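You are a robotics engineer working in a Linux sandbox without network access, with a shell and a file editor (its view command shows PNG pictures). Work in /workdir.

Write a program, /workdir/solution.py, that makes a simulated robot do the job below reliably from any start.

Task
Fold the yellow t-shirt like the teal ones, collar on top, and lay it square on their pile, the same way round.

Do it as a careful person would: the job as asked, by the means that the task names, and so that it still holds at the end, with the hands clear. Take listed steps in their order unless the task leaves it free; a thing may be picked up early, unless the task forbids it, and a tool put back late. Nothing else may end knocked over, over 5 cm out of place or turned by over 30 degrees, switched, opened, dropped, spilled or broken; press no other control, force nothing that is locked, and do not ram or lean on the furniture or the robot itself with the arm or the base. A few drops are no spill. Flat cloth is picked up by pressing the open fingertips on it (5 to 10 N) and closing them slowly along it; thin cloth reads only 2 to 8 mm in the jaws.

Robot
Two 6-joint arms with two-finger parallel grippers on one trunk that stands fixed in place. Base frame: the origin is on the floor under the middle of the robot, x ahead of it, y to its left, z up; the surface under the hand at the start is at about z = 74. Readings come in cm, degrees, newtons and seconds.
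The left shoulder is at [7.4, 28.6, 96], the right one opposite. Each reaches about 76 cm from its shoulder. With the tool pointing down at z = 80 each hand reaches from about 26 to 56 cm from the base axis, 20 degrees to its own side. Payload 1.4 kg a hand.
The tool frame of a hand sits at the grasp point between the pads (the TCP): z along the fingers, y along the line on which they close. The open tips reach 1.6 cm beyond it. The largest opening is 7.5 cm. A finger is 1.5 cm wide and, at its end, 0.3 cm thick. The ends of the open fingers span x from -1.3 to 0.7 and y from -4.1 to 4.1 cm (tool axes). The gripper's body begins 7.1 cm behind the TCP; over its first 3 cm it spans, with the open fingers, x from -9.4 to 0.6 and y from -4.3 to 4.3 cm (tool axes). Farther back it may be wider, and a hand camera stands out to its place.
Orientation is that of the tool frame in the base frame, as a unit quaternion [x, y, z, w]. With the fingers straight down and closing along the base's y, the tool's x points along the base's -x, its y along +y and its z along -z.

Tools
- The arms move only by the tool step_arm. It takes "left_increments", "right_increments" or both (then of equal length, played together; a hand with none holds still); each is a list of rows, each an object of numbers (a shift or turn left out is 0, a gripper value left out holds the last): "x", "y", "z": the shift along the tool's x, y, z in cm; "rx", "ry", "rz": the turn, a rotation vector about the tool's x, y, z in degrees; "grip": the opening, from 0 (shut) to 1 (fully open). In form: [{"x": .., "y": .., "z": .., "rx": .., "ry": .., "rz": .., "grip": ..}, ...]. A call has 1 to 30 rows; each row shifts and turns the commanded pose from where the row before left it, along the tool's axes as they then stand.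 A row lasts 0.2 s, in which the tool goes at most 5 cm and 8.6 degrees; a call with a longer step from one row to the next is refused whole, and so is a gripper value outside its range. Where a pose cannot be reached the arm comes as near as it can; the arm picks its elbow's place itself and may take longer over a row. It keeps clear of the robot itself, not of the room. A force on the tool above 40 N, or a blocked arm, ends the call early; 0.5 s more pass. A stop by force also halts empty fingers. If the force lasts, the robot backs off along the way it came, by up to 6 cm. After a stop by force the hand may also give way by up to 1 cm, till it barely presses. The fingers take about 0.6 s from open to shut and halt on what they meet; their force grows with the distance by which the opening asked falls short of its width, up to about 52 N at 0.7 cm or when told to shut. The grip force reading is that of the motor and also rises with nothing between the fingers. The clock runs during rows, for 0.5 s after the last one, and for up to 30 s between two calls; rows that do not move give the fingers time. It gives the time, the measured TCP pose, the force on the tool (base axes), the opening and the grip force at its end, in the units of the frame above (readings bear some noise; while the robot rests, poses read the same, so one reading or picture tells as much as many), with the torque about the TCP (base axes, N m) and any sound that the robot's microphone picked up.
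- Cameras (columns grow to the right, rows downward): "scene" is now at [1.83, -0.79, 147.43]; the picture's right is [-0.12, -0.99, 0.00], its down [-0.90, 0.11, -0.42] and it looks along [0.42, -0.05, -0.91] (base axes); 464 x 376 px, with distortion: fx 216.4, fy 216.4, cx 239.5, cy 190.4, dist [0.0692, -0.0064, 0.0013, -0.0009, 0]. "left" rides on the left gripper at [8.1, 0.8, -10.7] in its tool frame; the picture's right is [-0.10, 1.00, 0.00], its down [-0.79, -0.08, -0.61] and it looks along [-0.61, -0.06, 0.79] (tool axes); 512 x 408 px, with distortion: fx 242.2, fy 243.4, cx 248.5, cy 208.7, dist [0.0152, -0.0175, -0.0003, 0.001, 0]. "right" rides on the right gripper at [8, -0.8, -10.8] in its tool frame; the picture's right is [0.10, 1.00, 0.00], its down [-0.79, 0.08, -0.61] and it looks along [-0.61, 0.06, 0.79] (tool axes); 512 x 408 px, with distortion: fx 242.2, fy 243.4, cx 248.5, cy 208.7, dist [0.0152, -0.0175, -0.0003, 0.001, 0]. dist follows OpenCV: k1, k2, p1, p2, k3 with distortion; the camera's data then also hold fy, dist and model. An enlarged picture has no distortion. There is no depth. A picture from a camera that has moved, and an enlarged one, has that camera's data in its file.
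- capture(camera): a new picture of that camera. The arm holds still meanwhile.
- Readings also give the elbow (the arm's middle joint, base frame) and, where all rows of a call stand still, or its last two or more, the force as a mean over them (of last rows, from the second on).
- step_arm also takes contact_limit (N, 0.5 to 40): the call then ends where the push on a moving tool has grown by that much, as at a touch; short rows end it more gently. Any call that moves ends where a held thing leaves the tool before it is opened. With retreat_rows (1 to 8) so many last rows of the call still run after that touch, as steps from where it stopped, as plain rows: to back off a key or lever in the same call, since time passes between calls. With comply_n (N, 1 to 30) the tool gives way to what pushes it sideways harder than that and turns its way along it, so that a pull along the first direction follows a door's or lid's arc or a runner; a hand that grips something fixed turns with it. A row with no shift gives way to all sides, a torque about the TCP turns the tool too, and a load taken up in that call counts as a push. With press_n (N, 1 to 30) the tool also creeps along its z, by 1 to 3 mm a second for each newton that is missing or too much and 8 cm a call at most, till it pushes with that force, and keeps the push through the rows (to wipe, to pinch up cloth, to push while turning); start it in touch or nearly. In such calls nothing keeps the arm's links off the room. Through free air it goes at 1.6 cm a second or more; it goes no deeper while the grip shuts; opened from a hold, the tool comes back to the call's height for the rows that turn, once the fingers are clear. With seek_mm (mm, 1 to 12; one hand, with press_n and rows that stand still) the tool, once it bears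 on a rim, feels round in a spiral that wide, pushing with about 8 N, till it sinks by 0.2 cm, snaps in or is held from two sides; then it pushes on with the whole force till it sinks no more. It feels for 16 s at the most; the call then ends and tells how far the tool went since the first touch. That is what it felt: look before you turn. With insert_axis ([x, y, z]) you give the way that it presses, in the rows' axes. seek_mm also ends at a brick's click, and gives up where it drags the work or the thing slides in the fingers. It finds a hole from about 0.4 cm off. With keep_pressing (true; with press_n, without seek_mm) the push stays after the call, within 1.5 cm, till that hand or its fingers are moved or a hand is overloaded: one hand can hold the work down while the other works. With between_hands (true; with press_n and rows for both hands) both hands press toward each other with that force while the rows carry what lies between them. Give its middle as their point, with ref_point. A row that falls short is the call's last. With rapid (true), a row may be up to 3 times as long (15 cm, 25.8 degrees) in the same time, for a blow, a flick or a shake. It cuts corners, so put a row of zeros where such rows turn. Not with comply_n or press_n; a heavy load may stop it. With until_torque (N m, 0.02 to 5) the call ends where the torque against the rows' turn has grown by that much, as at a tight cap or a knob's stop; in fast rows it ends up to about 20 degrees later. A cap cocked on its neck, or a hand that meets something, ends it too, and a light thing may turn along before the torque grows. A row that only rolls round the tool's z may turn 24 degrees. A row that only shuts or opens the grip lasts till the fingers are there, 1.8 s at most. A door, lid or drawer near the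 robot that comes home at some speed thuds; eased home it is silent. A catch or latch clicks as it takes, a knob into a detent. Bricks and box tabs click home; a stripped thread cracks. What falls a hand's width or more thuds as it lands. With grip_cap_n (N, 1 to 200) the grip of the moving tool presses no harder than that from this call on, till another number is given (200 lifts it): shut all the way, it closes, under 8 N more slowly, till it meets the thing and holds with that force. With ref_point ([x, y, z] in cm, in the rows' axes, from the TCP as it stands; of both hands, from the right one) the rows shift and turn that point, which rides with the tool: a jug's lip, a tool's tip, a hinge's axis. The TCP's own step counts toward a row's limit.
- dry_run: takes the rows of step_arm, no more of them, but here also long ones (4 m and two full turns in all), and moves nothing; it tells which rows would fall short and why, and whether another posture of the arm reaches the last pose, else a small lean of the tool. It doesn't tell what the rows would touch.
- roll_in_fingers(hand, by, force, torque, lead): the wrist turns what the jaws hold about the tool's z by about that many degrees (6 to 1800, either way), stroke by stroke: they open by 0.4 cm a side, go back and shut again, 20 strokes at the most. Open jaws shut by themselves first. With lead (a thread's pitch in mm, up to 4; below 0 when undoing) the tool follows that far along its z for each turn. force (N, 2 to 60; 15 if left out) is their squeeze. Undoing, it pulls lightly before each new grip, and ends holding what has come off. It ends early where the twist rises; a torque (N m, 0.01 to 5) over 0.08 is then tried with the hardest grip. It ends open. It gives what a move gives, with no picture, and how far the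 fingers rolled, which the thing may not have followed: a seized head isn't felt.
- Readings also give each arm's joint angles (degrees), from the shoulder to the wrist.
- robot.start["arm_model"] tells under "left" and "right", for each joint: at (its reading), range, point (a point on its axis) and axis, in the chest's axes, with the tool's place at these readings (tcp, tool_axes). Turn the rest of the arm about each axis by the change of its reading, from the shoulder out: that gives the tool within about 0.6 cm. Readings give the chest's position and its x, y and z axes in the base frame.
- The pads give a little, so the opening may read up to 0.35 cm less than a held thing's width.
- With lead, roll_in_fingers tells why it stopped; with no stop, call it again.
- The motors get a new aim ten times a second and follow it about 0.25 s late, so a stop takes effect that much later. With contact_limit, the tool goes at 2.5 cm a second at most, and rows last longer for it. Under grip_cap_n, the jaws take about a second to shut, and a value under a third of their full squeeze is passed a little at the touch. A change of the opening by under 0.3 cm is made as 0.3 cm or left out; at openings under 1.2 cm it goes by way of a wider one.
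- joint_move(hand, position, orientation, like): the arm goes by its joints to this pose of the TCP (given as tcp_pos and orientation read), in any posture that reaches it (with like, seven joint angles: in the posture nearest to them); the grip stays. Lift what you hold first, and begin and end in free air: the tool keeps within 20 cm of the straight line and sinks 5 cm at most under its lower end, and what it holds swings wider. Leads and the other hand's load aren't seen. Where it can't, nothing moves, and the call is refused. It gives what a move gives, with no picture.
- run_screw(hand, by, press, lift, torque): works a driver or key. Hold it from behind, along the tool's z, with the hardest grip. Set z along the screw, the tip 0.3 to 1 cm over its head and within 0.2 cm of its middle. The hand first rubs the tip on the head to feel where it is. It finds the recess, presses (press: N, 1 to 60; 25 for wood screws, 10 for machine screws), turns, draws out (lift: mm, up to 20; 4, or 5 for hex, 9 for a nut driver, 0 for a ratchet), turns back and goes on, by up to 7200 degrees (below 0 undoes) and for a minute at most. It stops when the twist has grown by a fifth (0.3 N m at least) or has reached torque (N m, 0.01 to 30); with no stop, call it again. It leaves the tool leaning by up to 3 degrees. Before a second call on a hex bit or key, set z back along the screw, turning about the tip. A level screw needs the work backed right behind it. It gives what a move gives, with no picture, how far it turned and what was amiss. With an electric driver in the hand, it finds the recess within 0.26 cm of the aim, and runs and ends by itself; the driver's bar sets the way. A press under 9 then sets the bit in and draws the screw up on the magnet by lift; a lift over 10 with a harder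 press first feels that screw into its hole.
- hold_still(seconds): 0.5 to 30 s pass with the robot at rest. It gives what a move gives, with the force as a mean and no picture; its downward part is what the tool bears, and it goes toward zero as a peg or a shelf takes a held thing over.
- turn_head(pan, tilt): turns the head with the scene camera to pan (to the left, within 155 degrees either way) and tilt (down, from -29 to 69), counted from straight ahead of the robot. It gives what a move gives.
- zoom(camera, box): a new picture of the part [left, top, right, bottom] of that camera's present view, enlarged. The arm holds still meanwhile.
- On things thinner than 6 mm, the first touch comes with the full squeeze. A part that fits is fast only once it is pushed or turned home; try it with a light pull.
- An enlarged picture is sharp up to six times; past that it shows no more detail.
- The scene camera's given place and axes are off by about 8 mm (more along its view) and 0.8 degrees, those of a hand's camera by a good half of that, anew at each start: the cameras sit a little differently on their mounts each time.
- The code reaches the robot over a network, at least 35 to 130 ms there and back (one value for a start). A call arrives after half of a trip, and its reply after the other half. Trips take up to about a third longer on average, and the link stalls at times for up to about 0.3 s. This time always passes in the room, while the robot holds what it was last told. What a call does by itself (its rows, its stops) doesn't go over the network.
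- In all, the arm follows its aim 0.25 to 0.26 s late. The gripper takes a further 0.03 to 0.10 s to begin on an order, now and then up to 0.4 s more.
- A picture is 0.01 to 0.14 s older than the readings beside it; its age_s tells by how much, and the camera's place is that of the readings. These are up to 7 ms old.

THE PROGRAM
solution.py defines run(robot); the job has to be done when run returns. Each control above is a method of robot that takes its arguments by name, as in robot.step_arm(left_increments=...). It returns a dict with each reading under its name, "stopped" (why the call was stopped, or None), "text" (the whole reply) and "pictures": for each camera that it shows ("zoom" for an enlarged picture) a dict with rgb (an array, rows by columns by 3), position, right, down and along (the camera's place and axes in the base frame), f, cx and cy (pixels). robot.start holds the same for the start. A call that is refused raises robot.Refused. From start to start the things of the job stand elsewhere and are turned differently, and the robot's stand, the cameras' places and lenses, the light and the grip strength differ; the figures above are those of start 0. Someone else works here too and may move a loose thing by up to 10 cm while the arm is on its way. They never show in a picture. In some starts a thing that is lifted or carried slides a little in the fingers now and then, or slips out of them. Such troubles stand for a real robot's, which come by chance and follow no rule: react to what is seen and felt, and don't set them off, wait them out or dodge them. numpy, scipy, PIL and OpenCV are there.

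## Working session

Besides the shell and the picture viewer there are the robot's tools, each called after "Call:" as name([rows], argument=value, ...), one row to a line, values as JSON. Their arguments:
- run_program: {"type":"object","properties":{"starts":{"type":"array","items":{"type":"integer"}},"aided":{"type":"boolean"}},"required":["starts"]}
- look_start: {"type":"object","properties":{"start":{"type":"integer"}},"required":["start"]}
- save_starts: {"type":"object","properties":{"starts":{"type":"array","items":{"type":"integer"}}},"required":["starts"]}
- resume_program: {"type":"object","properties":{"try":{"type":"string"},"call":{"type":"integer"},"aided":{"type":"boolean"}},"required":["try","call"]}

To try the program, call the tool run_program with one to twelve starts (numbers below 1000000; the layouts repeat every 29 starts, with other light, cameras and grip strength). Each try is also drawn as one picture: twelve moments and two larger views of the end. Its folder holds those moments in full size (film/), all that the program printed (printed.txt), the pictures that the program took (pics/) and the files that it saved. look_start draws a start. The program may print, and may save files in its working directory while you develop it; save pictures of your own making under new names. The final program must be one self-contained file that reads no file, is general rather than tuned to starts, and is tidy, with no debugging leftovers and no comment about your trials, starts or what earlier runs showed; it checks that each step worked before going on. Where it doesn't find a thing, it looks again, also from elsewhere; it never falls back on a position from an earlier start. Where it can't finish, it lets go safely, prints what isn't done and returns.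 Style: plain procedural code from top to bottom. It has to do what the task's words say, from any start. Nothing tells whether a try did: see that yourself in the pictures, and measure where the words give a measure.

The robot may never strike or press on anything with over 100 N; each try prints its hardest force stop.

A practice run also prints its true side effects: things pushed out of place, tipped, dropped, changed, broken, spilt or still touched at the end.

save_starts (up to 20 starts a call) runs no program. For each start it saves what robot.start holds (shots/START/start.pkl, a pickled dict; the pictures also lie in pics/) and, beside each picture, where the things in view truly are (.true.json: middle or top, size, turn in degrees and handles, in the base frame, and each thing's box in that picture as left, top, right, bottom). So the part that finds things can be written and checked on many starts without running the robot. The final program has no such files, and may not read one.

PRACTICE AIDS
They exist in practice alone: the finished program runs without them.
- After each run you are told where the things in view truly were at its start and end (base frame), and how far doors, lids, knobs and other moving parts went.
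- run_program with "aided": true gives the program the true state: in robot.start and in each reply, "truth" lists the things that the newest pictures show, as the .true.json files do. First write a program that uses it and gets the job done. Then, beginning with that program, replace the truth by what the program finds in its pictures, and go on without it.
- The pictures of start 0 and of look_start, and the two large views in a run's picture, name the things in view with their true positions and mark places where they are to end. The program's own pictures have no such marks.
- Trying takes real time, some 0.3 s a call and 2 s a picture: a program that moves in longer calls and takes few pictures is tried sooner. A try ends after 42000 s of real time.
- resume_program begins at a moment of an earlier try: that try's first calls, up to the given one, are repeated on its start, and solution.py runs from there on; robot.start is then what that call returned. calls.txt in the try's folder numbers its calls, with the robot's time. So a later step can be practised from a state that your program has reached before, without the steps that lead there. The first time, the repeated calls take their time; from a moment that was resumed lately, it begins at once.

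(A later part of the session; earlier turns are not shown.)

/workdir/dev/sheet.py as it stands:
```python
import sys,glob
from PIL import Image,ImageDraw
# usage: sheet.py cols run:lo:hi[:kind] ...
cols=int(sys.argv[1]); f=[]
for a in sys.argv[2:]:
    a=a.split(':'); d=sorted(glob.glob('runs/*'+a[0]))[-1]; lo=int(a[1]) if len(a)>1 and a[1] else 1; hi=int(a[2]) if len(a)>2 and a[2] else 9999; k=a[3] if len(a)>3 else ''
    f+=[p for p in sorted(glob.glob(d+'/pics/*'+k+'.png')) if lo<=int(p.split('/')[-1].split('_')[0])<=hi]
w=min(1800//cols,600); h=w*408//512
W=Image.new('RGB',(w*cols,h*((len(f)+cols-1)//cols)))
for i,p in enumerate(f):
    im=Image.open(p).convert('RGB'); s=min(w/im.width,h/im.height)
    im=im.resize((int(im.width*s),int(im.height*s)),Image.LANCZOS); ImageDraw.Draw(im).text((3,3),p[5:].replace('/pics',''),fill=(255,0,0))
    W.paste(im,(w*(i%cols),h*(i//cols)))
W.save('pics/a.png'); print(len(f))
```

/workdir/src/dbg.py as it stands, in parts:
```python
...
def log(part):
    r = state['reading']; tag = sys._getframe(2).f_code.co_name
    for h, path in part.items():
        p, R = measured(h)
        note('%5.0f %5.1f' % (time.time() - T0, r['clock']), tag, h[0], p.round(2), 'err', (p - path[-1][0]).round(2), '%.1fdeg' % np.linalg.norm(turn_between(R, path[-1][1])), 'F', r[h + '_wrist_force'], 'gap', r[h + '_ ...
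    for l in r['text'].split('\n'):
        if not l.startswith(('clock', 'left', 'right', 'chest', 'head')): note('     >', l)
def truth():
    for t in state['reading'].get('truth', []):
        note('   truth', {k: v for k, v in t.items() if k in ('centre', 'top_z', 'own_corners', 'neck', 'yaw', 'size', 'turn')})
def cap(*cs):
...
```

```bash
cd /workdir; grep -v "'size'\|park\|press_on" runs/024_start21/log.txt | sed "s/'own_corners'//;s/'centre'//" | cut -c1-190; python3 dev/sheet.py 5 024_start21:1:999:zoom
```

```text
== step 0 at 1.1
   pile [ 29.7 -50.5  74. ] 2.5 seen 0.82 excess 0.3
== step 1 at 6.2
   before [19.4 -8.  74. ] 3.1 seen 0.96 excess 0.5
   truth {: [39.1, -7.9, 74.2], 'top_z': 74.8, : [[19.3, -23.9, 74.2], [17.9, 6.2, 74.2], [48.1, 15.6, 74.3], [50.2, -30.4, 74.3]], 'neck': [57.1, -7.1, 74.2]}
   after seen 0.26 excess 12.7
   locate left [ 0.87  1.36  0.23 -0.36 -1.21  0.84] share 0.99 164 [-0.17  0.23 -0.11]
   locate right [ 0.98  1.03  0.1   2.77  0.51 -1.55] share 1.00 213 [-0.28 -0.34 -0.19]
  128  15.2 slide l [48.92 11.6  74.49] err [ 0.07 -0.35  0.14] 0.6deg F [-2.4, -0.3, 2.3] gap 3.03 0.1 
  128  15.2 slide r [ 48.71 -11.58  74.49] err [-0.07 -0.16  0.51] 0.7deg F [-2.1, -1.6, 1.3] gap 3.02 0.0 
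  147  16.3 slide l [48.7  11.84 78.74] err [-0.17 -0.1  -0.01] 0.4deg F [-2.7, 0.8, -0.4] gap 3.03 0.0 
  147  16.3 slide r [ 48.62 -11.76  78.74] err [-0.07 -0.26 -0.17] 0.5deg F [-0.6, -0.2, -1.1] gap 3.02 0.1 
== step 1 at 18.5
   before [25.3  0.9 74. ] -0.0 seen 1.00 excess 0.2
   truth {: [44.9, -0.3, 74.2], 'top_z': 74.8, : [[24.5, -15.3, 74.2], [24.6, 14.8, 74.2], [55.3, 22.6, 74.2], [54.4, -23.4, 74.2]], 'neck': [62.8, -0.5, 74.2]}
   after seen 0.72 excess 13.9
   locate left [0.85 1.32 0.14 0.86 0.16 1.08] share 1.00 156 [-0.16  0.11 -0.11]
  217  26.4 pinch l [53.3  20.58 74.19] err [-0.39  0.3   0.55] 1.0deg F [-2.7, 1.8, 7.4] gap 0.2 59.8 
  278  29.8 take_sleeve_across l [54.38 -1.6  75.85] err [0.09 0.15 0.05] 0.4deg F [2.8, -1.7, -0.1] gap 0.18 60.0 
   surplus 0.10
   truth {: [45.1, -2.5, 74.4], 'top_z': 77.2, : [[24.6, -15.2, 74.2], [24.9, 7.1, 74.7], [55.6, -1.0, 75.5], [55.1, -22.9, 74.2]], 'neck': [62.8, 0.1, 74.2]}
  313  32.3 stroke_off l [54.78 -3.51 82.53] err [ 0.14  0.21 -0.27] 0.5deg F [2.1, -0.5, -0.2] gap 1.89 0.0 
== step 1 at 35.1
   before [25.7 -5.  74. ] -0.6 seen 0.42 excess 1.6
   truth {: [45.1, -2.5, 74.4], 'top_z': 76.3, : [[24.6, -15.2, 74.2], [24.9, 7.2, 74.7], [55.4, -3.8, 75.3], [55.1, -22.9, 74.2]], 'neck': [62.9, 0.1, 74.2]}
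   after seen 1.00 excess 0.3
== step 2 at 35.1
   before [25.4  1.2 74. ] 0.8 seen 1.00 excess 0.4
   truth {: [45.1, -2.5, 74.4], 'top_z': 76.3, : [[24.6, -15.2, 74.2], [24.9, 7.2, 74.7], [55.4, -3.8, 75.3], [55.1, -22.9, 74.2]], 'neck': [62.9, 0.1, 74.2]}
   after seen 0.69 excess 12.0
   locate right [ 1.22  0.81 -0.12  2.16 -0.5  -1.73] share 1.00 161 [-0.27 -0.22 -0.19]
  398  43.3 pinch r [ 53.16 -20.28  74.  ] err [-0.35 -0.1   0.37] 1.1deg F [-3.0, -1.6, 7.1] gap 0.31 59.7 
  464  46.7 take_sleeve_across r [53.62  2.29 75.8 ] err [-0.17 -0.15  0.  ] 0.8deg F [1.4, 1.4, -0.8] gap 0.3 60.3 
   surplus -0.51
   truth {: [45.1, 0.2, 74.7], 'top_z': 77.3, : [[24.6, -4.4, 74.7], [24.9, 7.0, 74.7], [55.0, -3.9, 75.1], [55.4, 0.6, 77.3]], 'neck': [62.7, -0.7, 74.2]}
  524  49.2 stroke_off r [54.1   4.53 82.6 ] err [-0.01  0.12 -0.2 ] 0.5deg F [4.0, 2.1, -1.2] gap 1.9 0.1 
== step 2 at 51.8
   before [25.9 -5.1 74. ] 0.5 seen 0.59 excess 0.1
   truth {: [45.0, 0.2, 74.7], 'top_z': 76.4, : [[24.5, -4.4, 74.7], [24.9, 7.0, 74.7], [55.0, -4.0, 74.9], [55.1, 5.0, 76.1]], 'neck': [62.7, -0.5, 74.2]}
   after seen 0.94 excess 0.1
== step 3 at 51.8
   strip [25.7  1.  74. ] -0.2 seen 0.91 excess 0.1
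   truth {: [45.0, 0.2, 74.7], 'top_z': 76.4, : [[24.5, -4.4, 74.7], [24.9, 7.0, 74.7], [55.0, -4.0, 74.9], [55.1, 5.0, 76.1]], 'neck': [62.7, -0.5, 74.2]}
   locate left [ 0.89  1.52 -0.15  1.03 -0.59  0.86] share 1.00 115 [-0.16  0.17 -0.11]
   locate right [ 0.52  0.68  0.22  0.52  0.24 -1.7 ] share 0.99 159 [-0.13 -0.36 -0.07]
  727  64.0 slide l [50.01  6.92 74.84] err [-0.09  0.21  0.28] 0.4deg F [2.6, -1.4, 3.1] gap 1.48 0.0 
  727  64.0 slide r [38.76 -7.11 74.45] err [ 0.03 -0.2   0.09] 0.5deg F [2.2, 0.7, 2.2] gap 1.5 0.0 
  761  65.2 slide l [50.14  6.83 79.13] err [ 0.03  0.09 -0.03] 0.5deg F [2.8, -1.0, -1.0] gap 1.48 0.1 
  761  65.2 slide r [38.75 -7.17 78.69] err [ 0.03 -0.26 -0.11] 0.4deg F [0.7, 0.9, -0.2] gap 1.5 0.0 
== step 3 at 68.6
   strip [45.2 20.4 74. ] -87.9 seen 0.88 excess 0.4
   truth {: [44.7, -0.7, 74.6], 'top_z': 76.4, : [[39.4, 19.1, 74.7], [50.4, 19.1, 74.7], [40.8, -10.6, 74.7], [49.8, -10.2, 76.0]], 'neck': [44.5, -18.1, 74.2]}
   locate left [ 0.82  0.63  0.75 -0.77  3.37 -0.43] share 0.81 279 [-0.12  0.23 -0.07]
   locate right [ 1.3   0.7  -0.03  0.88 -0.22  0.22] share 1.00 66 [-0.13 -0.29 -0.07]
 1003  79.9 slide l [53.46  6.1  74.76] err [-0.12  0.31  0.21] 0.9deg F [2.3, -1.3, 3.3] gap 1.48 0.1 
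 1003  79.9 slide r [37.84 -5.18 74.46] err [ 0.05 -0.14 -0.3 ] 0.7deg F [2.4, -0.2, 4.0] gap 1.5 0.0 
 1043  81.1 slide l [53.47  5.82 78.79] err [-0.12  0.01 -0.31] 0.7deg F [-3.6, 1.4, -0.6] gap 1.48 0.0 
 1043  81.1 slide r [37.74 -5.23 78.64] err [-0.05 -0.19 -0.03] 0.7deg F [0.8, 0.3, -1.2] gap 1.5 0.0 
== step 3 at 84.5
   strip [66.8  3.2 74. ] -174.6 seen 1.00 excess 0.7
   truth {: [44.8, 0.5, 74.6], 'top_z': 76.4, : [[64.8, 6.7, 74.6], [65.3, -4.3, 74.7], [34.4, 3.9, 74.7], [35.4, -5.2, 75.7]], 'neck': [27.1, -0.3, 74.2]}
   half [27.5  0.  74. ] 4.9 length 39.4 width 17.5
   truth {: [44.8, 0.5, 74.6], 'top_z': 76.4, : [[64.8, 6.7, 74.6], [65.3, -4.3, 74.7], [34.4, 3.9, 74.7], [35.4, -5.2, 75.7]], 'neck': [27.1, -0.3, 74.2]}
   locate left [ 0.9   1.25 -0.09  2.23 -0.45  0.12] share 0.99 85 [-0.22  0.29 -0.15]
   locate right [ 0.85 -2.01 -0.18  3.71  2.27 -0.58] share 0.68 130 [-0.22 -0.23 -0.15]
 1247  94.8 pinch l [30.14  5.25 74.86] err [-0.04 -0.12  0.83] 0.8deg F [-2.3, 0.3, 5.5] gap 0.35 50.1 
 1247  94.8 pinch r [30.93 -6.04 74.69] err [0.03 0.37 0.79] 1.5deg F [-2.1, -0.8, 6.3] gap 0.31 57.7 
 1331  97.2 lay_collar_on_hem l [20.1   4.8  89.59] err [-0.07  0.1   0.09] 0.3deg F [0.6, -2.0, -0.2] gap 0.34 49.8 
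 1331  97.2 lay_collar_on_hem r [20.89 -7.28 89.85] err [ 0.05 -0.08  0.35] 0.8deg F [0.9, 1.0, 0.2] gap 0.3 57.4 
   hem 20.3 aside -1.8 [-4.4507464   1.04038988] [-8.68728386  8.77841633]
   truth {: [29.0, -0.8, 79.2], 'top_z': 90.4, : [[46.8, 4.7, 74.7], [46.9, -6.3, 74.7], [21.2, 2.9, 84.1], [23.0, -6.2, 84.9]], 'neck': [19.2, -0.9, 89.1]}
 1443 100.7 lay_collar_on_hem l [45.14  5.26 76.76] err [0.06 0.2  0.16] 0.6deg F [3.2, -1.2, 0.5] gap 0.33 49.6 
 1443 100.7 lay_collar_on_hem r [45.62 -6.92 76.73] err [-0.11 -0.08  0.13] 0.5deg F [-4.4, -2.0, 0.4] gap 0.3 57.5 
 1501 103.0 stroke_off l [47.57  5.57 83.82] err [0.   0.3  0.22] 0.1deg F [-3.2, 0.8, 1.3] gap 2.54 0.0 
 1501 103.0 stroke_off r [48.25 -6.79 83.68] err [ 0.03 -0.16  0.08] 0.4deg F [2.7, 0.6, -0.3] gap 2.5 0.1 
== step 3 at 106.2
== step 4 at 106.2
   pile [ 29.7 -50.5  74. ] 2.5 seen 0.82 excess 0.4
   packet length 18.5 width 17.8
   packet [40.7  0.7 74. ] 7.8 seen 0.92 excess 0.3
   truth {: [39.4, -0.7, 75.2], 'top_z': 77.5, : [[48.5, 4.8, 74.7], [48.9, -6.1, 74.6], [41.0, 2.8, 75.0], [42.0, -1.5, 74.5]], 'neck': [48.4, -0.6, 74.8]}
   locate right [ 1.07  1.09 -0.71 -0.62 -0.1  -1.22] share 0.99 192 [-0.32 -0.28 -0.22]
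 1789 122.2 slide r [ 27.1  -26.77  74.91] err [-0.47  0.13 -0.21] 1.4deg F [1.8, 1.3, 3.7] gap 7.46 0.1 
 1817 123.1 slide r [ 27.26 -26.69  79.19] err [-0.12  0.24  0.14] 0.8deg F [-0.5, 0.2, -0.5] gap 7.47 0.0 
== step 4 at 123.1
   pile [ 29.7 -50.5  74. ] 2.9 seen 0.81 excess 0.4
   packet [ 28.5 -25.2  74. ] -0.6 seen 0.97 excess 0.4
   truth {: [27.3, -26.2, 75.2], 'top_z': 77.2, : [[37.1, -21.8, 74.7], [36.0, -32.6, 74.6], [29.5, -22.9, 75.1], [29.8, -27.2, 74.5]], 'neck': [36.3, -27.4, 74.8]}
   locate right [ 1.66  1.29 -0.49  1.8  -3.17 -1.51] share 0.98 119 [-0.28 -0.34 -0.19]
 1953 134.0 pinch r [ 26.81 -31.69  74.44] err [-0.3   0.14  0.55] 1.1deg F [0.4, -1.1, 6.5] gap 0.53 47.1 
 2055 137.4 draw_onto_pile r [ 28.84 -55.37  82.78] err [0.21 0.13 0.28] 0.6deg F [-1.3, 2.5, -1.0] gap 0.52 46.7 
   held [-0.6  2.7] 0.3 seen 0.49 excess 0.3 0.052410581571933845 -5.202291357147203
   truth {: [28.7, -49.2, 79.8], 'top_z': 86.0, : [[37.9, -44.5, 76.8], [36.6, -54.0, 79.1], [30.6, -45.9, 79.3], [31.3, -49.9, 79.4]], 'neck': [37.7, -50.8, 80.4]}
 2117 139.6 draw_onto_pile r [ 29.34 -59.08  80.33] err [-0.05  0.24  0.03] 1.0deg F [1.9, -1.7, -1.2] gap 0.52 46.4 
   truth {: [28.8, -52.5, 79.3], 'top_z': 83.9, : [[38.3, -47.3, 78.5], [37.5, -57.4, 78.8], [30.8, -49.5, 79.1], [31.4, -53.4, 78.5]], 'neck': [37.9, -54.4, 78.9]}
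 2155 141.8 stroke_off r [ 29.55 -61.49  88.31] err [ 0.06 -0.16  0.01] 0.3deg F [2.3, -1.9, -0.4] gap 4.56 0.0 
 2160 143.4 draw_onto_pile r [ 26.01 -50.98  97.09] err [-0.1  -0.28  0.09] 0.5deg F [1.2, -1.3, 0.8] gap 7.46 0.2 
== step 4 at 143.4
   laid [-0.3 -1.6] -1.7 seen 0.65 excess 1.3
   truth {: [28.9, -52.6, 79.2], 'top_z': 82.0, : [[38.3, -47.3, 78.4], [37.6, -57.4, 78.9], [30.8, -49.4, 79.0], [31.4, -53.4, 78.5]], 'neck': [38.0, -54.3, 78.9]}
29
```

View /workdir/pics/a.png

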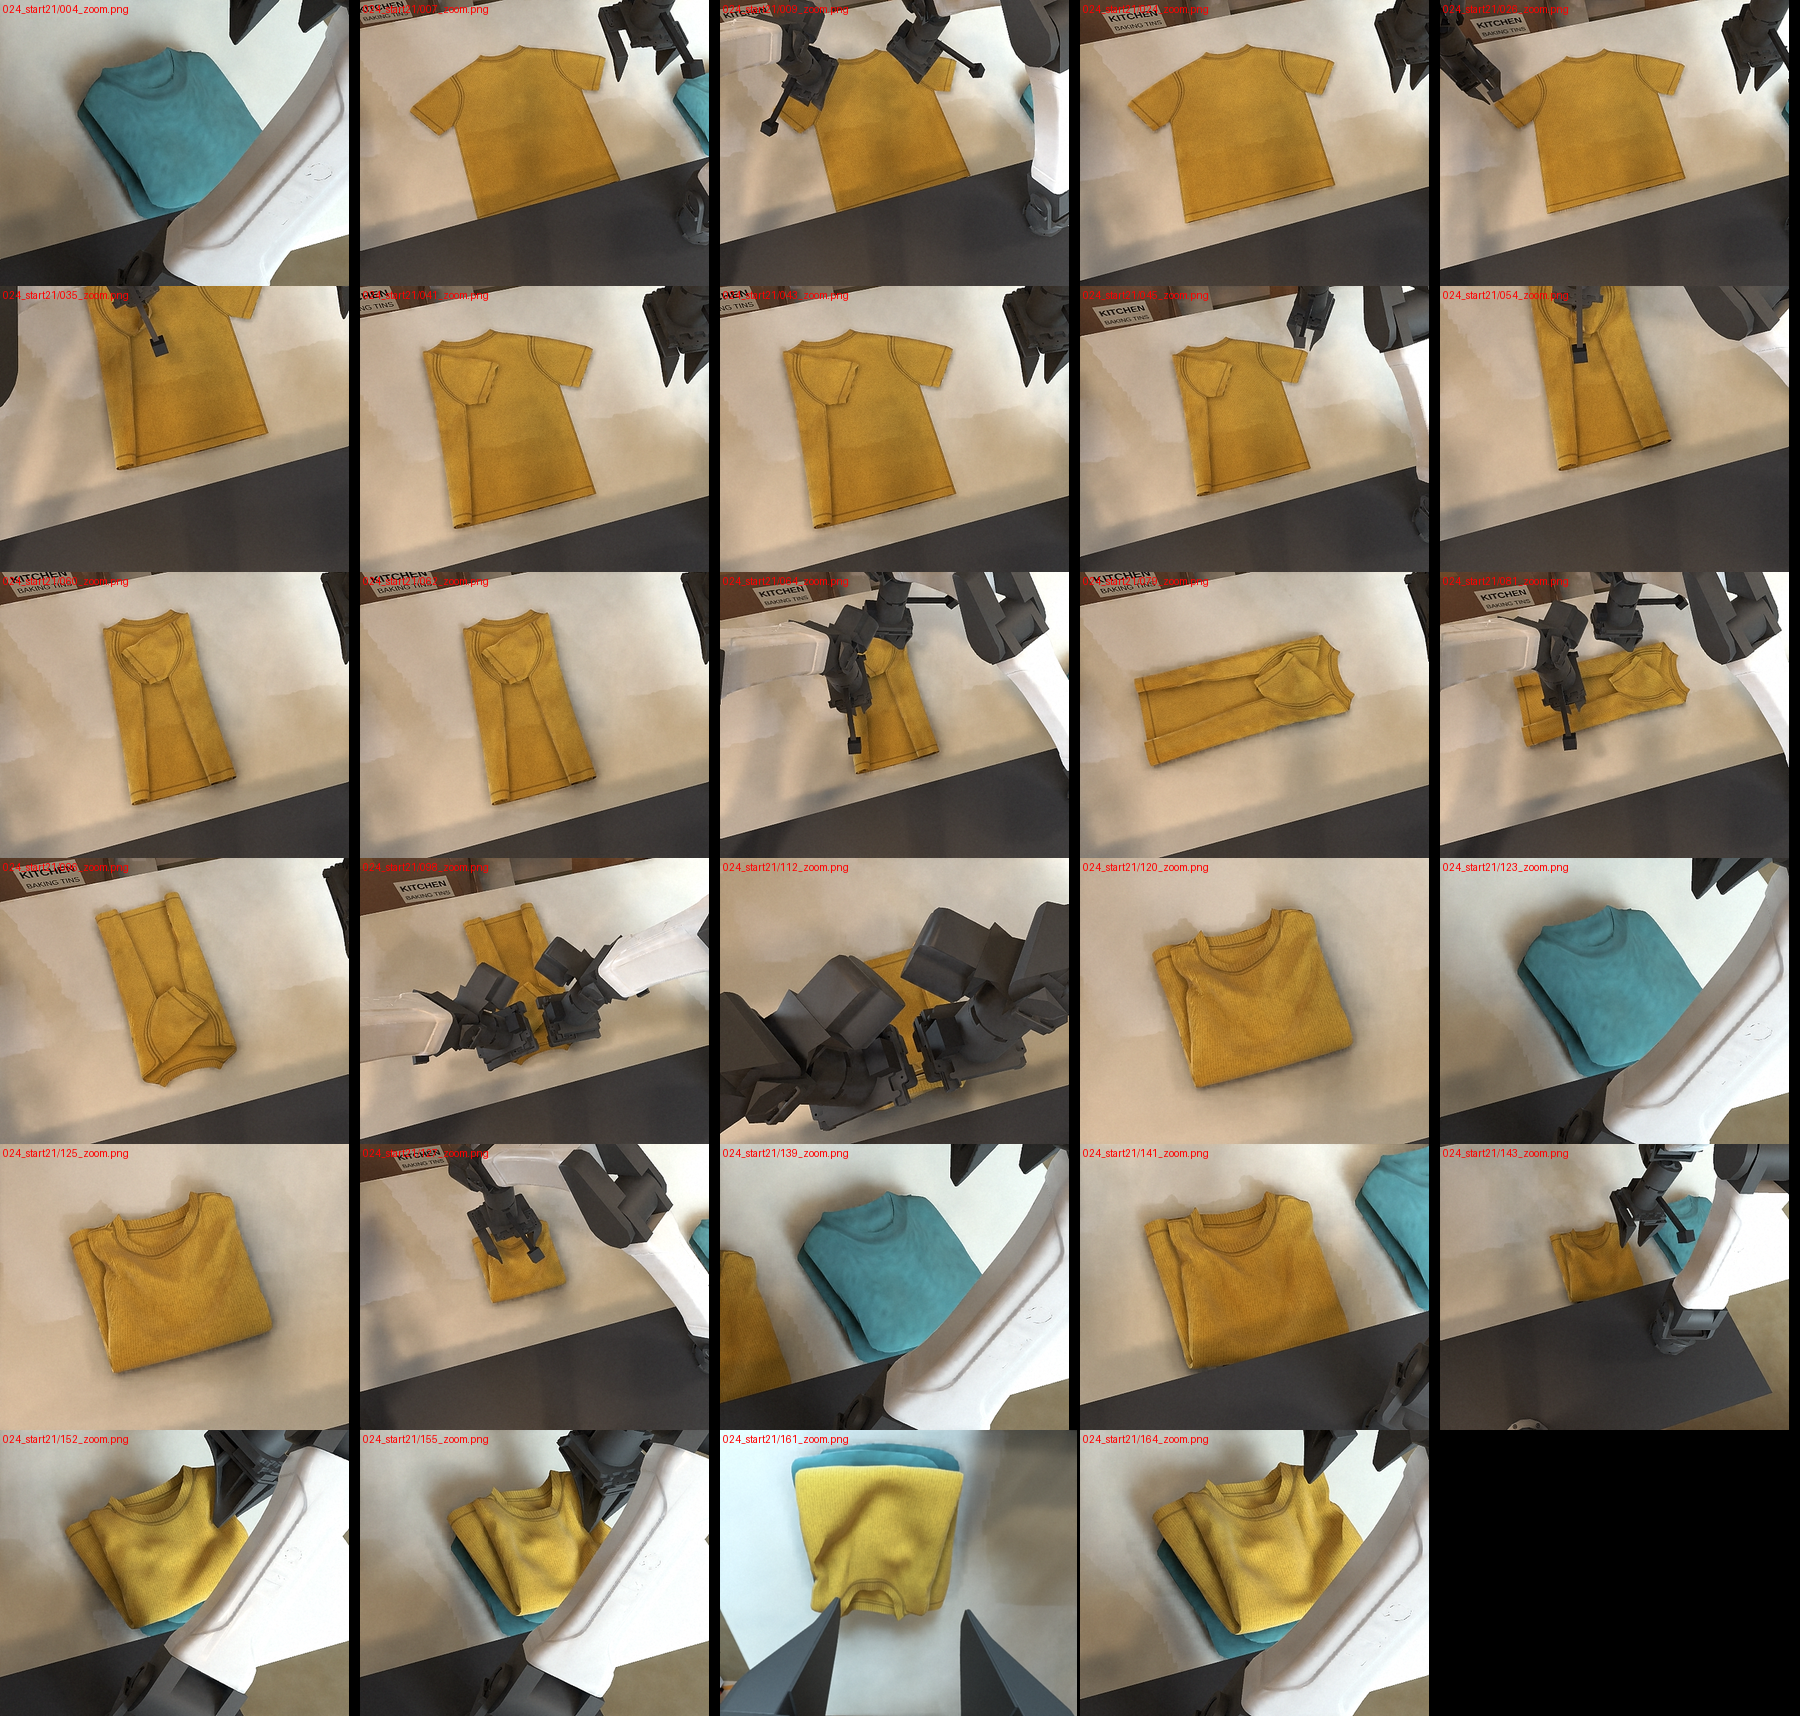

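```bash
cd /workdir && cat > dev/lg.sh <<'E'
grep -v "'size'\|park\|press_on" runs/$1/log.txt | sed "s/'own_corners'//;s/'centre'//;s/'top_z': //;s/, /,/g" | cut -c1-170
E
sh dev/lg.sh 024_start6 | grep -v "stroke_off\|after seen" | awk '/== step 2/,0'; python3 dev/sheet.py 6 024_start6:30:999:zoom
```

```text
== step 2 at 36.3
   before [28.9  0.5 74. ] -2.4 seen 0.86 excess 2.6
   truth {: [48.0,-2.9,74.4],76.4,: [[26.8,-14.3,74.2],[33.3,14.2,74.2],[58.8,-5.1,76.0],[57.0,-23.5,74.2]],'neck': [65.7,-1.2,74.2]}
   locate left [ 1.21  1.27  0.59  1.05  0.49 -3.37] share 0.91 236 [ 0.1  -0.05  0.07]
   locate right [ 1.5  -0.64 -0.23 -4.05  0.27 -5.06] share 0.99 199 [-0.34  0.03 -0.26]
  447  45.0 slide l [36.68  5.36 74.76] err [ 0.75 -0.15  0.14] 1.9deg F [3.1,-2.4,5.7] gap 3.0 0.0 
  447  45.0 slide r [ 36.36 -10.66  74.56] err [0.58 0.22 0.35] 1.3deg F [0.7,0.4,4.3] gap 3.04 0.1 
  466  45.9 slide l [36.05  5.8  75.21] err [ 0.07  0.33 -3.54] 0.6deg F [-1.0,0.0,0.4] gap 3.01 0.1 
  466  45.9 slide r [ 35.38 -10.88  78.65] err [-0.41 -0.01  0.01] 0.4deg F [0.7,0.2,-1.3] gap 3.04 0.0 
TROUBLE folding the right side the left hand fell short of its aim
  530  48.4 let_go l [35.9   5.75 75.93] err [-0.14 -0.02 -0.09] 0.3deg F [0.6,-0.4,-0.5] gap 3.5 0.1 
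  530  48.4 let_go r [ 35.72 -10.97  79.61] err [ 0.33 -0.11  0.12] 0.4deg F [0.6,0.5,-0.4] gap 3.54 0.0 
== step 2 at 50.8
   before [26.   0.2 74. ] -0.3 seen 0.95 excess 1.7
   truth {: [45.1,-2.3,74.4],76.3,: [[24.4,-14.7,74.2],[29.5,14.1,74.2],[55.8,-3.9,75.9],[54.9,-22.8,74.2]],'neck': [62.9,0.2,74.2]}
   locate right [ 1.84 -0.76 -0.09 -1.37  0.66 -3.27] share 1.00 136 [-0.38  0.16 -0.3 ]
  622  57.7 pinch r [ 52.8  -20.2   74.34] err [-0.32 -0.14  0.49] 1.1deg F [-2.8,-2.1,7.2] gap 0.3 44.8 
  702  61.0 take_sleeve_across r [53.89  2.2  75.82] err [ 0.04 -0.17  0.02] 0.7deg F [-0.9,0.2,2.2] gap 0.3 44.6 
   surplus -0.90
   truth {: [45.5,0.5,74.7],77.3,: [[24.9,-3.6,74.8],[29.6,14.0,74.2],[55.6,-3.5,75.8],[55.9,0.7,77.2]],'neck': [62.8,-0.3,74.2]}
== step 2 at 66.0
   before [26.3 -1.5 74. ] -10.2 seen 0.43 excess 0.5
   truth {: [46.0,1.6,74.7],76.3,: [[25.8,-3.9,74.8],[29.4,14.0,74.2],[56.5,-1.9,75.6],[55.6,7.0,76.2]],'neck': [63.4,2.1,74.2]}
== step 3 at 66.0
   strip [26.7  1.8 74. ] -0.6 seen 0.85 excess 2.5
   truth {: [46.0,1.6,74.7],76.3,: [[25.8,-3.9,74.8],[29.4,14.0,74.2],[56.5,-1.9,75.6],[55.6,7.0,76.2]],'neck': [63.4,2.1,74.2]}
   locate left [ 1.53  0.99  0.02  1.98 -2.46 -3.66] share 1.00 113 [ 0.2  -0.04  0.15]
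   locate right [ 1.13 -1.06 -0.4  -2.64  0.3  -5.37] share 0.99 217 [-0.29  0.03 -0.23]
  995  76.9 slide l [49.49  6.85 75.01] err [-0.44  0.39  0.33] 0.5deg F [-3.5,2.4,1.7] gap 1.52 0.6 
  995  76.9 slide r [38.44 -6.3  74.65] err [-0.07 -0.27 -0.09] 0.6deg F [3.8,0.7,3.9] gap 1.49 0.1 
 1033  78.1 slide l [49.56  6.57 79.22] err [-0.37  0.03 -0.24] 0.2deg F [-3.2,1.5,-0.2] gap 1.51 0.0 
 1033  78.1 slide r [38.44 -6.38 78.82] err [-0.02 -0.35 -0.05] 0.5deg F [0.5,0.6,-0.9] gap 1.5 0.0 
== step 3 at 81.4
   strip [44.  20.4 74. ] -84.6 seen 0.74 excess 3.1
   truth {: [44.0,-0.9,74.7],76.3,: [[37.6,18.5,74.7],[55.6,15.7,74.2],[41.0,-11.4,75.4],[49.8,-9.9,76.1]],'neck': [45.6,-18.0,74.2]}
   locate left [ 1.3   0.71  0.18  4.15 -0.51 -3.16] share 0.93 232 [ 0.25 -0.04  0.19]
   locate right [ 1.48 -0.9  -0.02 -1.01 -0.74 -4.23] share 1.00 121 [-0.24  0.08 -0.19]
 1235  92.3 slide l [53.58  5.07 75.04] err [-0.15  0.5   0.51] 0.9deg F [1.7,-0.6,1.2] gap 1.51 0.1 
 1235  92.3 slide r [38.34 -4.99 74.53] err [-0.02 -0.38  0.11] 1.3deg F [0.9,-1.4,5.6] gap 1.48 0.0 
 1265  93.2 slide l [53.52  5.06 77.93] err [-0.2   0.34 -1.62] 0.8deg F [3.8,-1.5,-0.7] gap 1.51 0.0 
 1265  93.2 slide r [38.49 -4.79 78.62] err [ 0.14 -0.17 -0.01] 0.6deg F [1.0,0.2,-1.5] gap 1.5 0.1 
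== step 3 at 96.6
   strip [66.5 -1.1 74. ] -180.2 seen 0.70 excess 2.4
   truth {: [44.0,0.3,74.6],76.2,: [[63.9,6.6,74.8],[61.1,-11.3,74.2],[33.2,3.5,75.4],[34.8,-5.3,76.0]],'neck': [26.6,-1.4,74.2]}
   half [27.4 -1.3 74. ] 3.5 length 39.1 width 16.9
   truth {: [44.0,0.3,74.6],76.2,: [[63.9,6.6,74.8],[61.1,-11.3,74.2],[33.2,3.5,75.4],[34.8,-5.3,76.0]],'neck': [26.6,-1.4,74.2]}
   locate left [ 2.01  1.14 -0.05  2.13  0.26 -4.37] share 1.00 136 [ 0.1  -0.05  0.07]
   locate right [ 2.08 -1.48 -0.33 -5.78  2.91 -2.72] share 0.99 99 [-0.38  0.1  -0.3 ]
 1418 105.3 pinch l [28.56  4.03 74.86] err [-0.24  0.35  0.42] 0.4deg F [-3.2,3.2,7.6] gap 0.61 5.4 
 1418 105.3 pinch r [30.08 -6.99 75.01] err [-0.18 -0.48  0.44] 0.5deg F [-2.3,-2.6,7.9] gap 0.3 45.8 
 1493 107.7 lay_collar_on_hem l [20.17  3.71 89.94] err [ 0.03 -0.11  0.44] 1.1deg F [0.8,-2.1,-0.9] gap 0.32 52.3 
 1493 107.7 lay_collar_on_hem r [20.85 -7.69 89.93] err [-0.09  0.16  0.43] 1.3deg F [0.9,1.4,0.0] gap 0.3 45.3 
   hem 14.8 aside -2.5 [-6.68801042  0.67560289] [-9.24986298  8.30239656]
   truth {: [30.2,-1.0,79.6],90.5,: [[47.8,4.2,74.8],[44.5,-13.4,74.2],[22.6,2.5,86.0],[25.3,-5.8,86.2]],'neck': [20.0,-1.4,89.0]}
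 1583 110.4 lay_collar_on_hem l [38.48  2.54 76.5 ] err [-0.07  0.11 -0.1 ] 0.4deg F [-3.1,0.4,-0.1] gap 0.31 51.7 
 1583 110.4 lay_collar_on_hem r [39.45 -9.56 76.7 ] err [ 0.1  -0.33  0.1 ] 0.5deg F [2.8,1.9,-0.6] gap 0.29 45.2 
== step 3 at 115.7
== step 4 at 115.7
   pile [ 45.7 -47.4  74. ] 28.4 seen 0.94 excess 1.1
   packet length 20.9 width 18.7
   packet [38.9 -2.3 74. ] 1.6 seen 1.00 excess 0.1
   truth {: [35.4,-2.2,75.2],77.5,: [[47.5,4.5,74.8],[45.6,-13.3,74.2],[36.4,0.7,75.4],[35.6,-7.2,75.4]],'neck': [42.0,-3.5,74.7]}
   locate right [ 2.08 -0.81 -0.84 -4.13 -3.59 -4.96] share 0.97 184 [-0.51  0.24 -0.41]
 1876 130.4 slide r [ 30.87 -24.93  74.87] err [-0.6   0.11 -0.44] 1.2deg F [1.9,1.2,2.4] gap 7.46 0.0 
 1905 131.4 slide r [ 31.07 -24.93  78.93] err [-0.14  0.15 -0.14] 0.1deg F [-1.7,1.2,1.0] gap 7.46 0.1 
== step 4 at 131.4
   pile [ 45.7 -47.4  74. ] 27.8 seen 0.93 excess 1.0
   packet [ 32.9 -24.9  74. ] 31.4 seen 1.00 excess 0.4
   truth {: [29.9,-25.6,75.1],77.3,: [[37.5,-14.2,74.8],[44.0,-31.0,74.2],[29.4,-22.8,75.1],[32.3,-30.1,75.4]],'neck': [36.4,-23.9,74.6]}
   locate right [ 1.49 -0.54 -0.07 -2.65  2.98 -1.97] share 0.93 130 [-0.39  0.04 -0.3 ]
 2034 141.8 pinch r [ 34.79 -29.7   75.22] err [ 0.56 -0.18  0.75] 1.1deg F [0.7,-2.8,12.5] gap 0.43 39.4 
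 2110 145.3 draw_onto_pile r [ 46.73 -51.39  83.26] err [ 0.24 -0.24  0.76] 0.5deg F [-1.9,2.5,-0.2] gap 0.42 39.2 
   held [-0.9  9.8] 6.3 seen 0.61 excess 6.9 0.12352404528421485 -6.318205910475493
   truth {: [39.6,-41.6,78.8],85.2,: [[35.2,-26.2,74.8],[50.9,-33.0,74.3],[42.6,-42.5,80.7],[43.7,-39.8,79.6]],'neck': [47.9,-44.5,80.4]}
 2145 147.2 draw_onto_pile r [ 48.97 -55.45  80.62] err [-0.12  0.2   0.32] 1.5deg F [3.2,-1.3,-0.3] gap 0.42 38.9 
   truth {: [41.3,-45.4,78.6],82.4,: [[36.7,-30.1,74.8],[51.2,-36.0,74.6],[44.5,-46.5,80.5],[45.5,-43.6,79.5]],'neck': [49.8,-48.2,78.8]}
 2182 150.8 draw_onto_pile r [ 42.17 -49.12  97.09] err [-0.03  0.16  0.09] 0.1deg F [-1.7,0.7,-1.0] gap 7.5 0.1 
== step 4 at 150.8
   laid [-0.5  9.7] -40.7 seen 0.45 excess 9.0
   truth {: [41.4,-45.4,78.5],81.7,: [[36.7,-30.1,74.8],[51.2,-36.1,74.6],[44.5,-46.3,80.6],[45.5,-43.5,79.5]],'neck': [49.5,-48.0,78.4]}
28
```

View /workdir/pics/a.png

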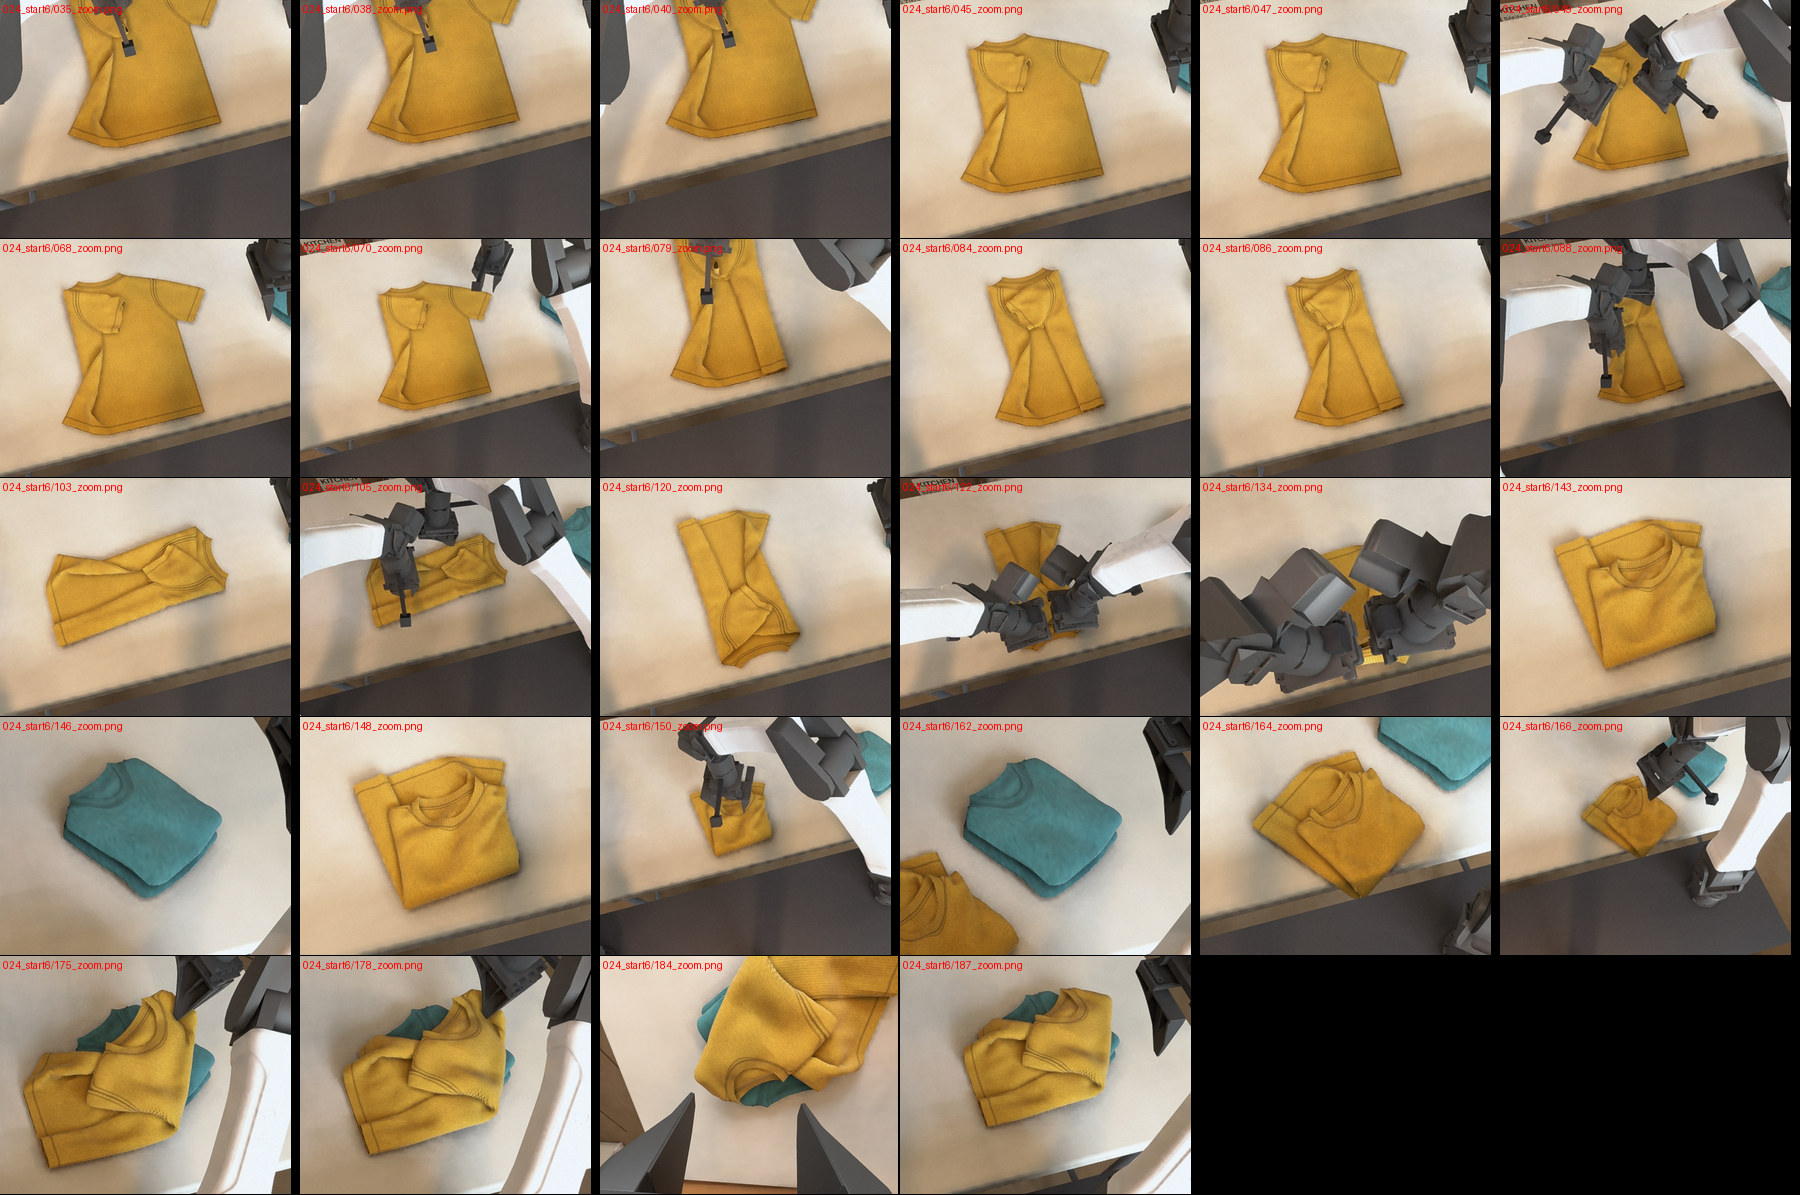

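```bash
cd /workdir && sh dev/lg.sh 024_start6 | sed -n 12,36p; grep press_on runs/024_start6/log.txt | tail -4;  grep press_on runs/024_start21/log.txt | tail -3; python3 dev/sheet.py 4 024_start6:167:177:right 024_start21:144:161; grep -n "18\.[0-9] s\|17\.[0-9] s" runs/024_start6/calls.txt | head
```

```text
  127  15.6 slide r [ 37.7  -11.58  79.16] err [-0.16 -0.44  0.32] 0.5deg F [1.5,0.3,0.0] gap 3.04 0.0 
== step 1 at 17.8
   before [26.  -0.4 74. ] -0.2 seen 1.00 excess 0.2
   truth {: [44.9,-0.1,74.2],74.7,: [[24.6,-15.1,74.2],[24.5,14.9,74.2],[55.1,22.9,74.2],[54.9,-23.1,74.3]],'neck': [62.9,-0.1,74.2]}
   after seen 0.49 excess 6.6
   locate left [ 1.01 -0.07  0.69  1.46  1.05 -2.98] share 1.00 156 [ 0.06 -0.12  0.04]
  194  25.0 pinch l [53.66 20.63 74.23] err [-0.54  0.24  0.4 ] 1.4deg F [-3.2,1.2,6.4] gap 0.32 40.2 
  258  28.4 take_sleeve_across l [55.   -1.69 75.77] err [ 0.23  0.1  -0.03] 0.5deg F [2.8,-1.7,1.3] gap 0.31 39.9 
   surplus 3.31
   truth {: [45.7,-2.2,74.4],76.9,: [[25.0,-14.8,74.2],[30.1,14.0,74.2],[56.4,-0.1,76.9],[55.5,-22.5,74.1]],'neck': [63.2,0.5,74.2]}
  284  29.9 take_sleeve_across l [55.95 -1.78 75.78] err [-0.02  0.01 -0.02] 0.6deg F [-2.9,2.3,1.1] gap 0.31 40.4 
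   surplus 1.91
   truth {: [46.4,-2.5,74.4],77.0,: [[25.5,-14.6,74.2],[31.2,14.0,74.2],[57.3,-0.5,77.0],[55.7,-23.0,74.1]],'neck': [64.0,-0.2,74.2]}
  308  31.1 take_sleeve_across l [57.01 -1.81 75.81] err [-0.01 -0.01  0.01] 0.7deg F [-2.5,2.1,1.6] gap 0.31 39.8 
   surplus 0.31
   truth {: [47.4,-2.5,74.4],77.0,: [[26.4,-14.5,74.2],[32.3,14.1,74.2],[58.3,-0.6,77.0],[56.6,-23.2,74.1]],'neck': [65.0,-0.4,74.2]}
  343  33.5 stroke_off l [57.45 -3.88 82.37] err [ 0.08 -0.11 -0.43] 0.2deg F [-2.3,2.0,-0.6] gap 1.91 0.0 
== step 1 at 36.3
   before [28.9  0.5 74. ] -2.4 seen 0.61 excess 0.3
   truth {: [48.0,-2.9,74.4],76.4,: [[26.8,-14.3,74.2],[33.3,14.2,74.2],[58.8,-5.1,76.0],[57.0,-23.5,74.2]],'neck': [65.7,-1.2,74.2]}
   after seen 0.86 excess 2.2
== step 2 at 36.3
   before [28.9  0.5 74. ] -2.4 seen 0.86 excess 2.6
   truth {: [48.0,-2.9,74.4],76.4,: [[26.8,-14.3,74.2],[33.3,14.2,74.2],[58.8,-5.1,76.0],[57.0,-23.5,74.2]],'neck': [65.7,-1.2,74.2]}
   after seen 0.51 excess 8.4
 1731 125.5 press_on r [36.43 -1.6  75.29] err [-0.13 -0.05  0.05] 0.3deg F [0.6, -0.4, 3.4] gap 7.46 0.1 
 1929 137.0 press_on r [ 34.73 -31.36  78.81] err [-0.03 -0.02  0.11] 0.4deg F [0.5, -0.2, 0.7] gap 4.56 0.0 
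 1951 138.8 press_on r [ 35.52 -31.65  75.04] err [ 0.17 -0.03  0.2 ] 0.1deg F [-1.1, 0.1, 9.9] gap 4.56 0.1 
 1981 140.0 press_on r [ 35.52 -31.65  75.04] err [ 0.17 -0.03  0.2 ] 0.1deg F [-1.0, 0.4, 8.0] gap 4.56 0.1 
 1843 129.0 press_on r [ 27.85 -33.95  78.9 ] err [0.04 0.13 0.2 ] 0.1deg F [0.2, 0.1, 1.1] gap 4.58 0.2 
 1862 130.8 press_on r [ 27.34 -34.17  74.78] err [0.12 0.12 0.11] 0.2deg F [-0.1, -0.3, 1.1] gap 4.58 0.0 
 1893 132.0 press_on r [ 27.25 -34.08  74.45] err [ 0.02  0.21 -0.22] 0.3deg F [0.7, -0.9, 7.8] gap 4.56 0.1 
13
20:20 17.8 s step_arm
21:21 17.8 s capture
22:22 18.1 s zoom
129:129 118.2 s step_arm
130:130 118.3 s capture
131:131 118.6 s zoom
```

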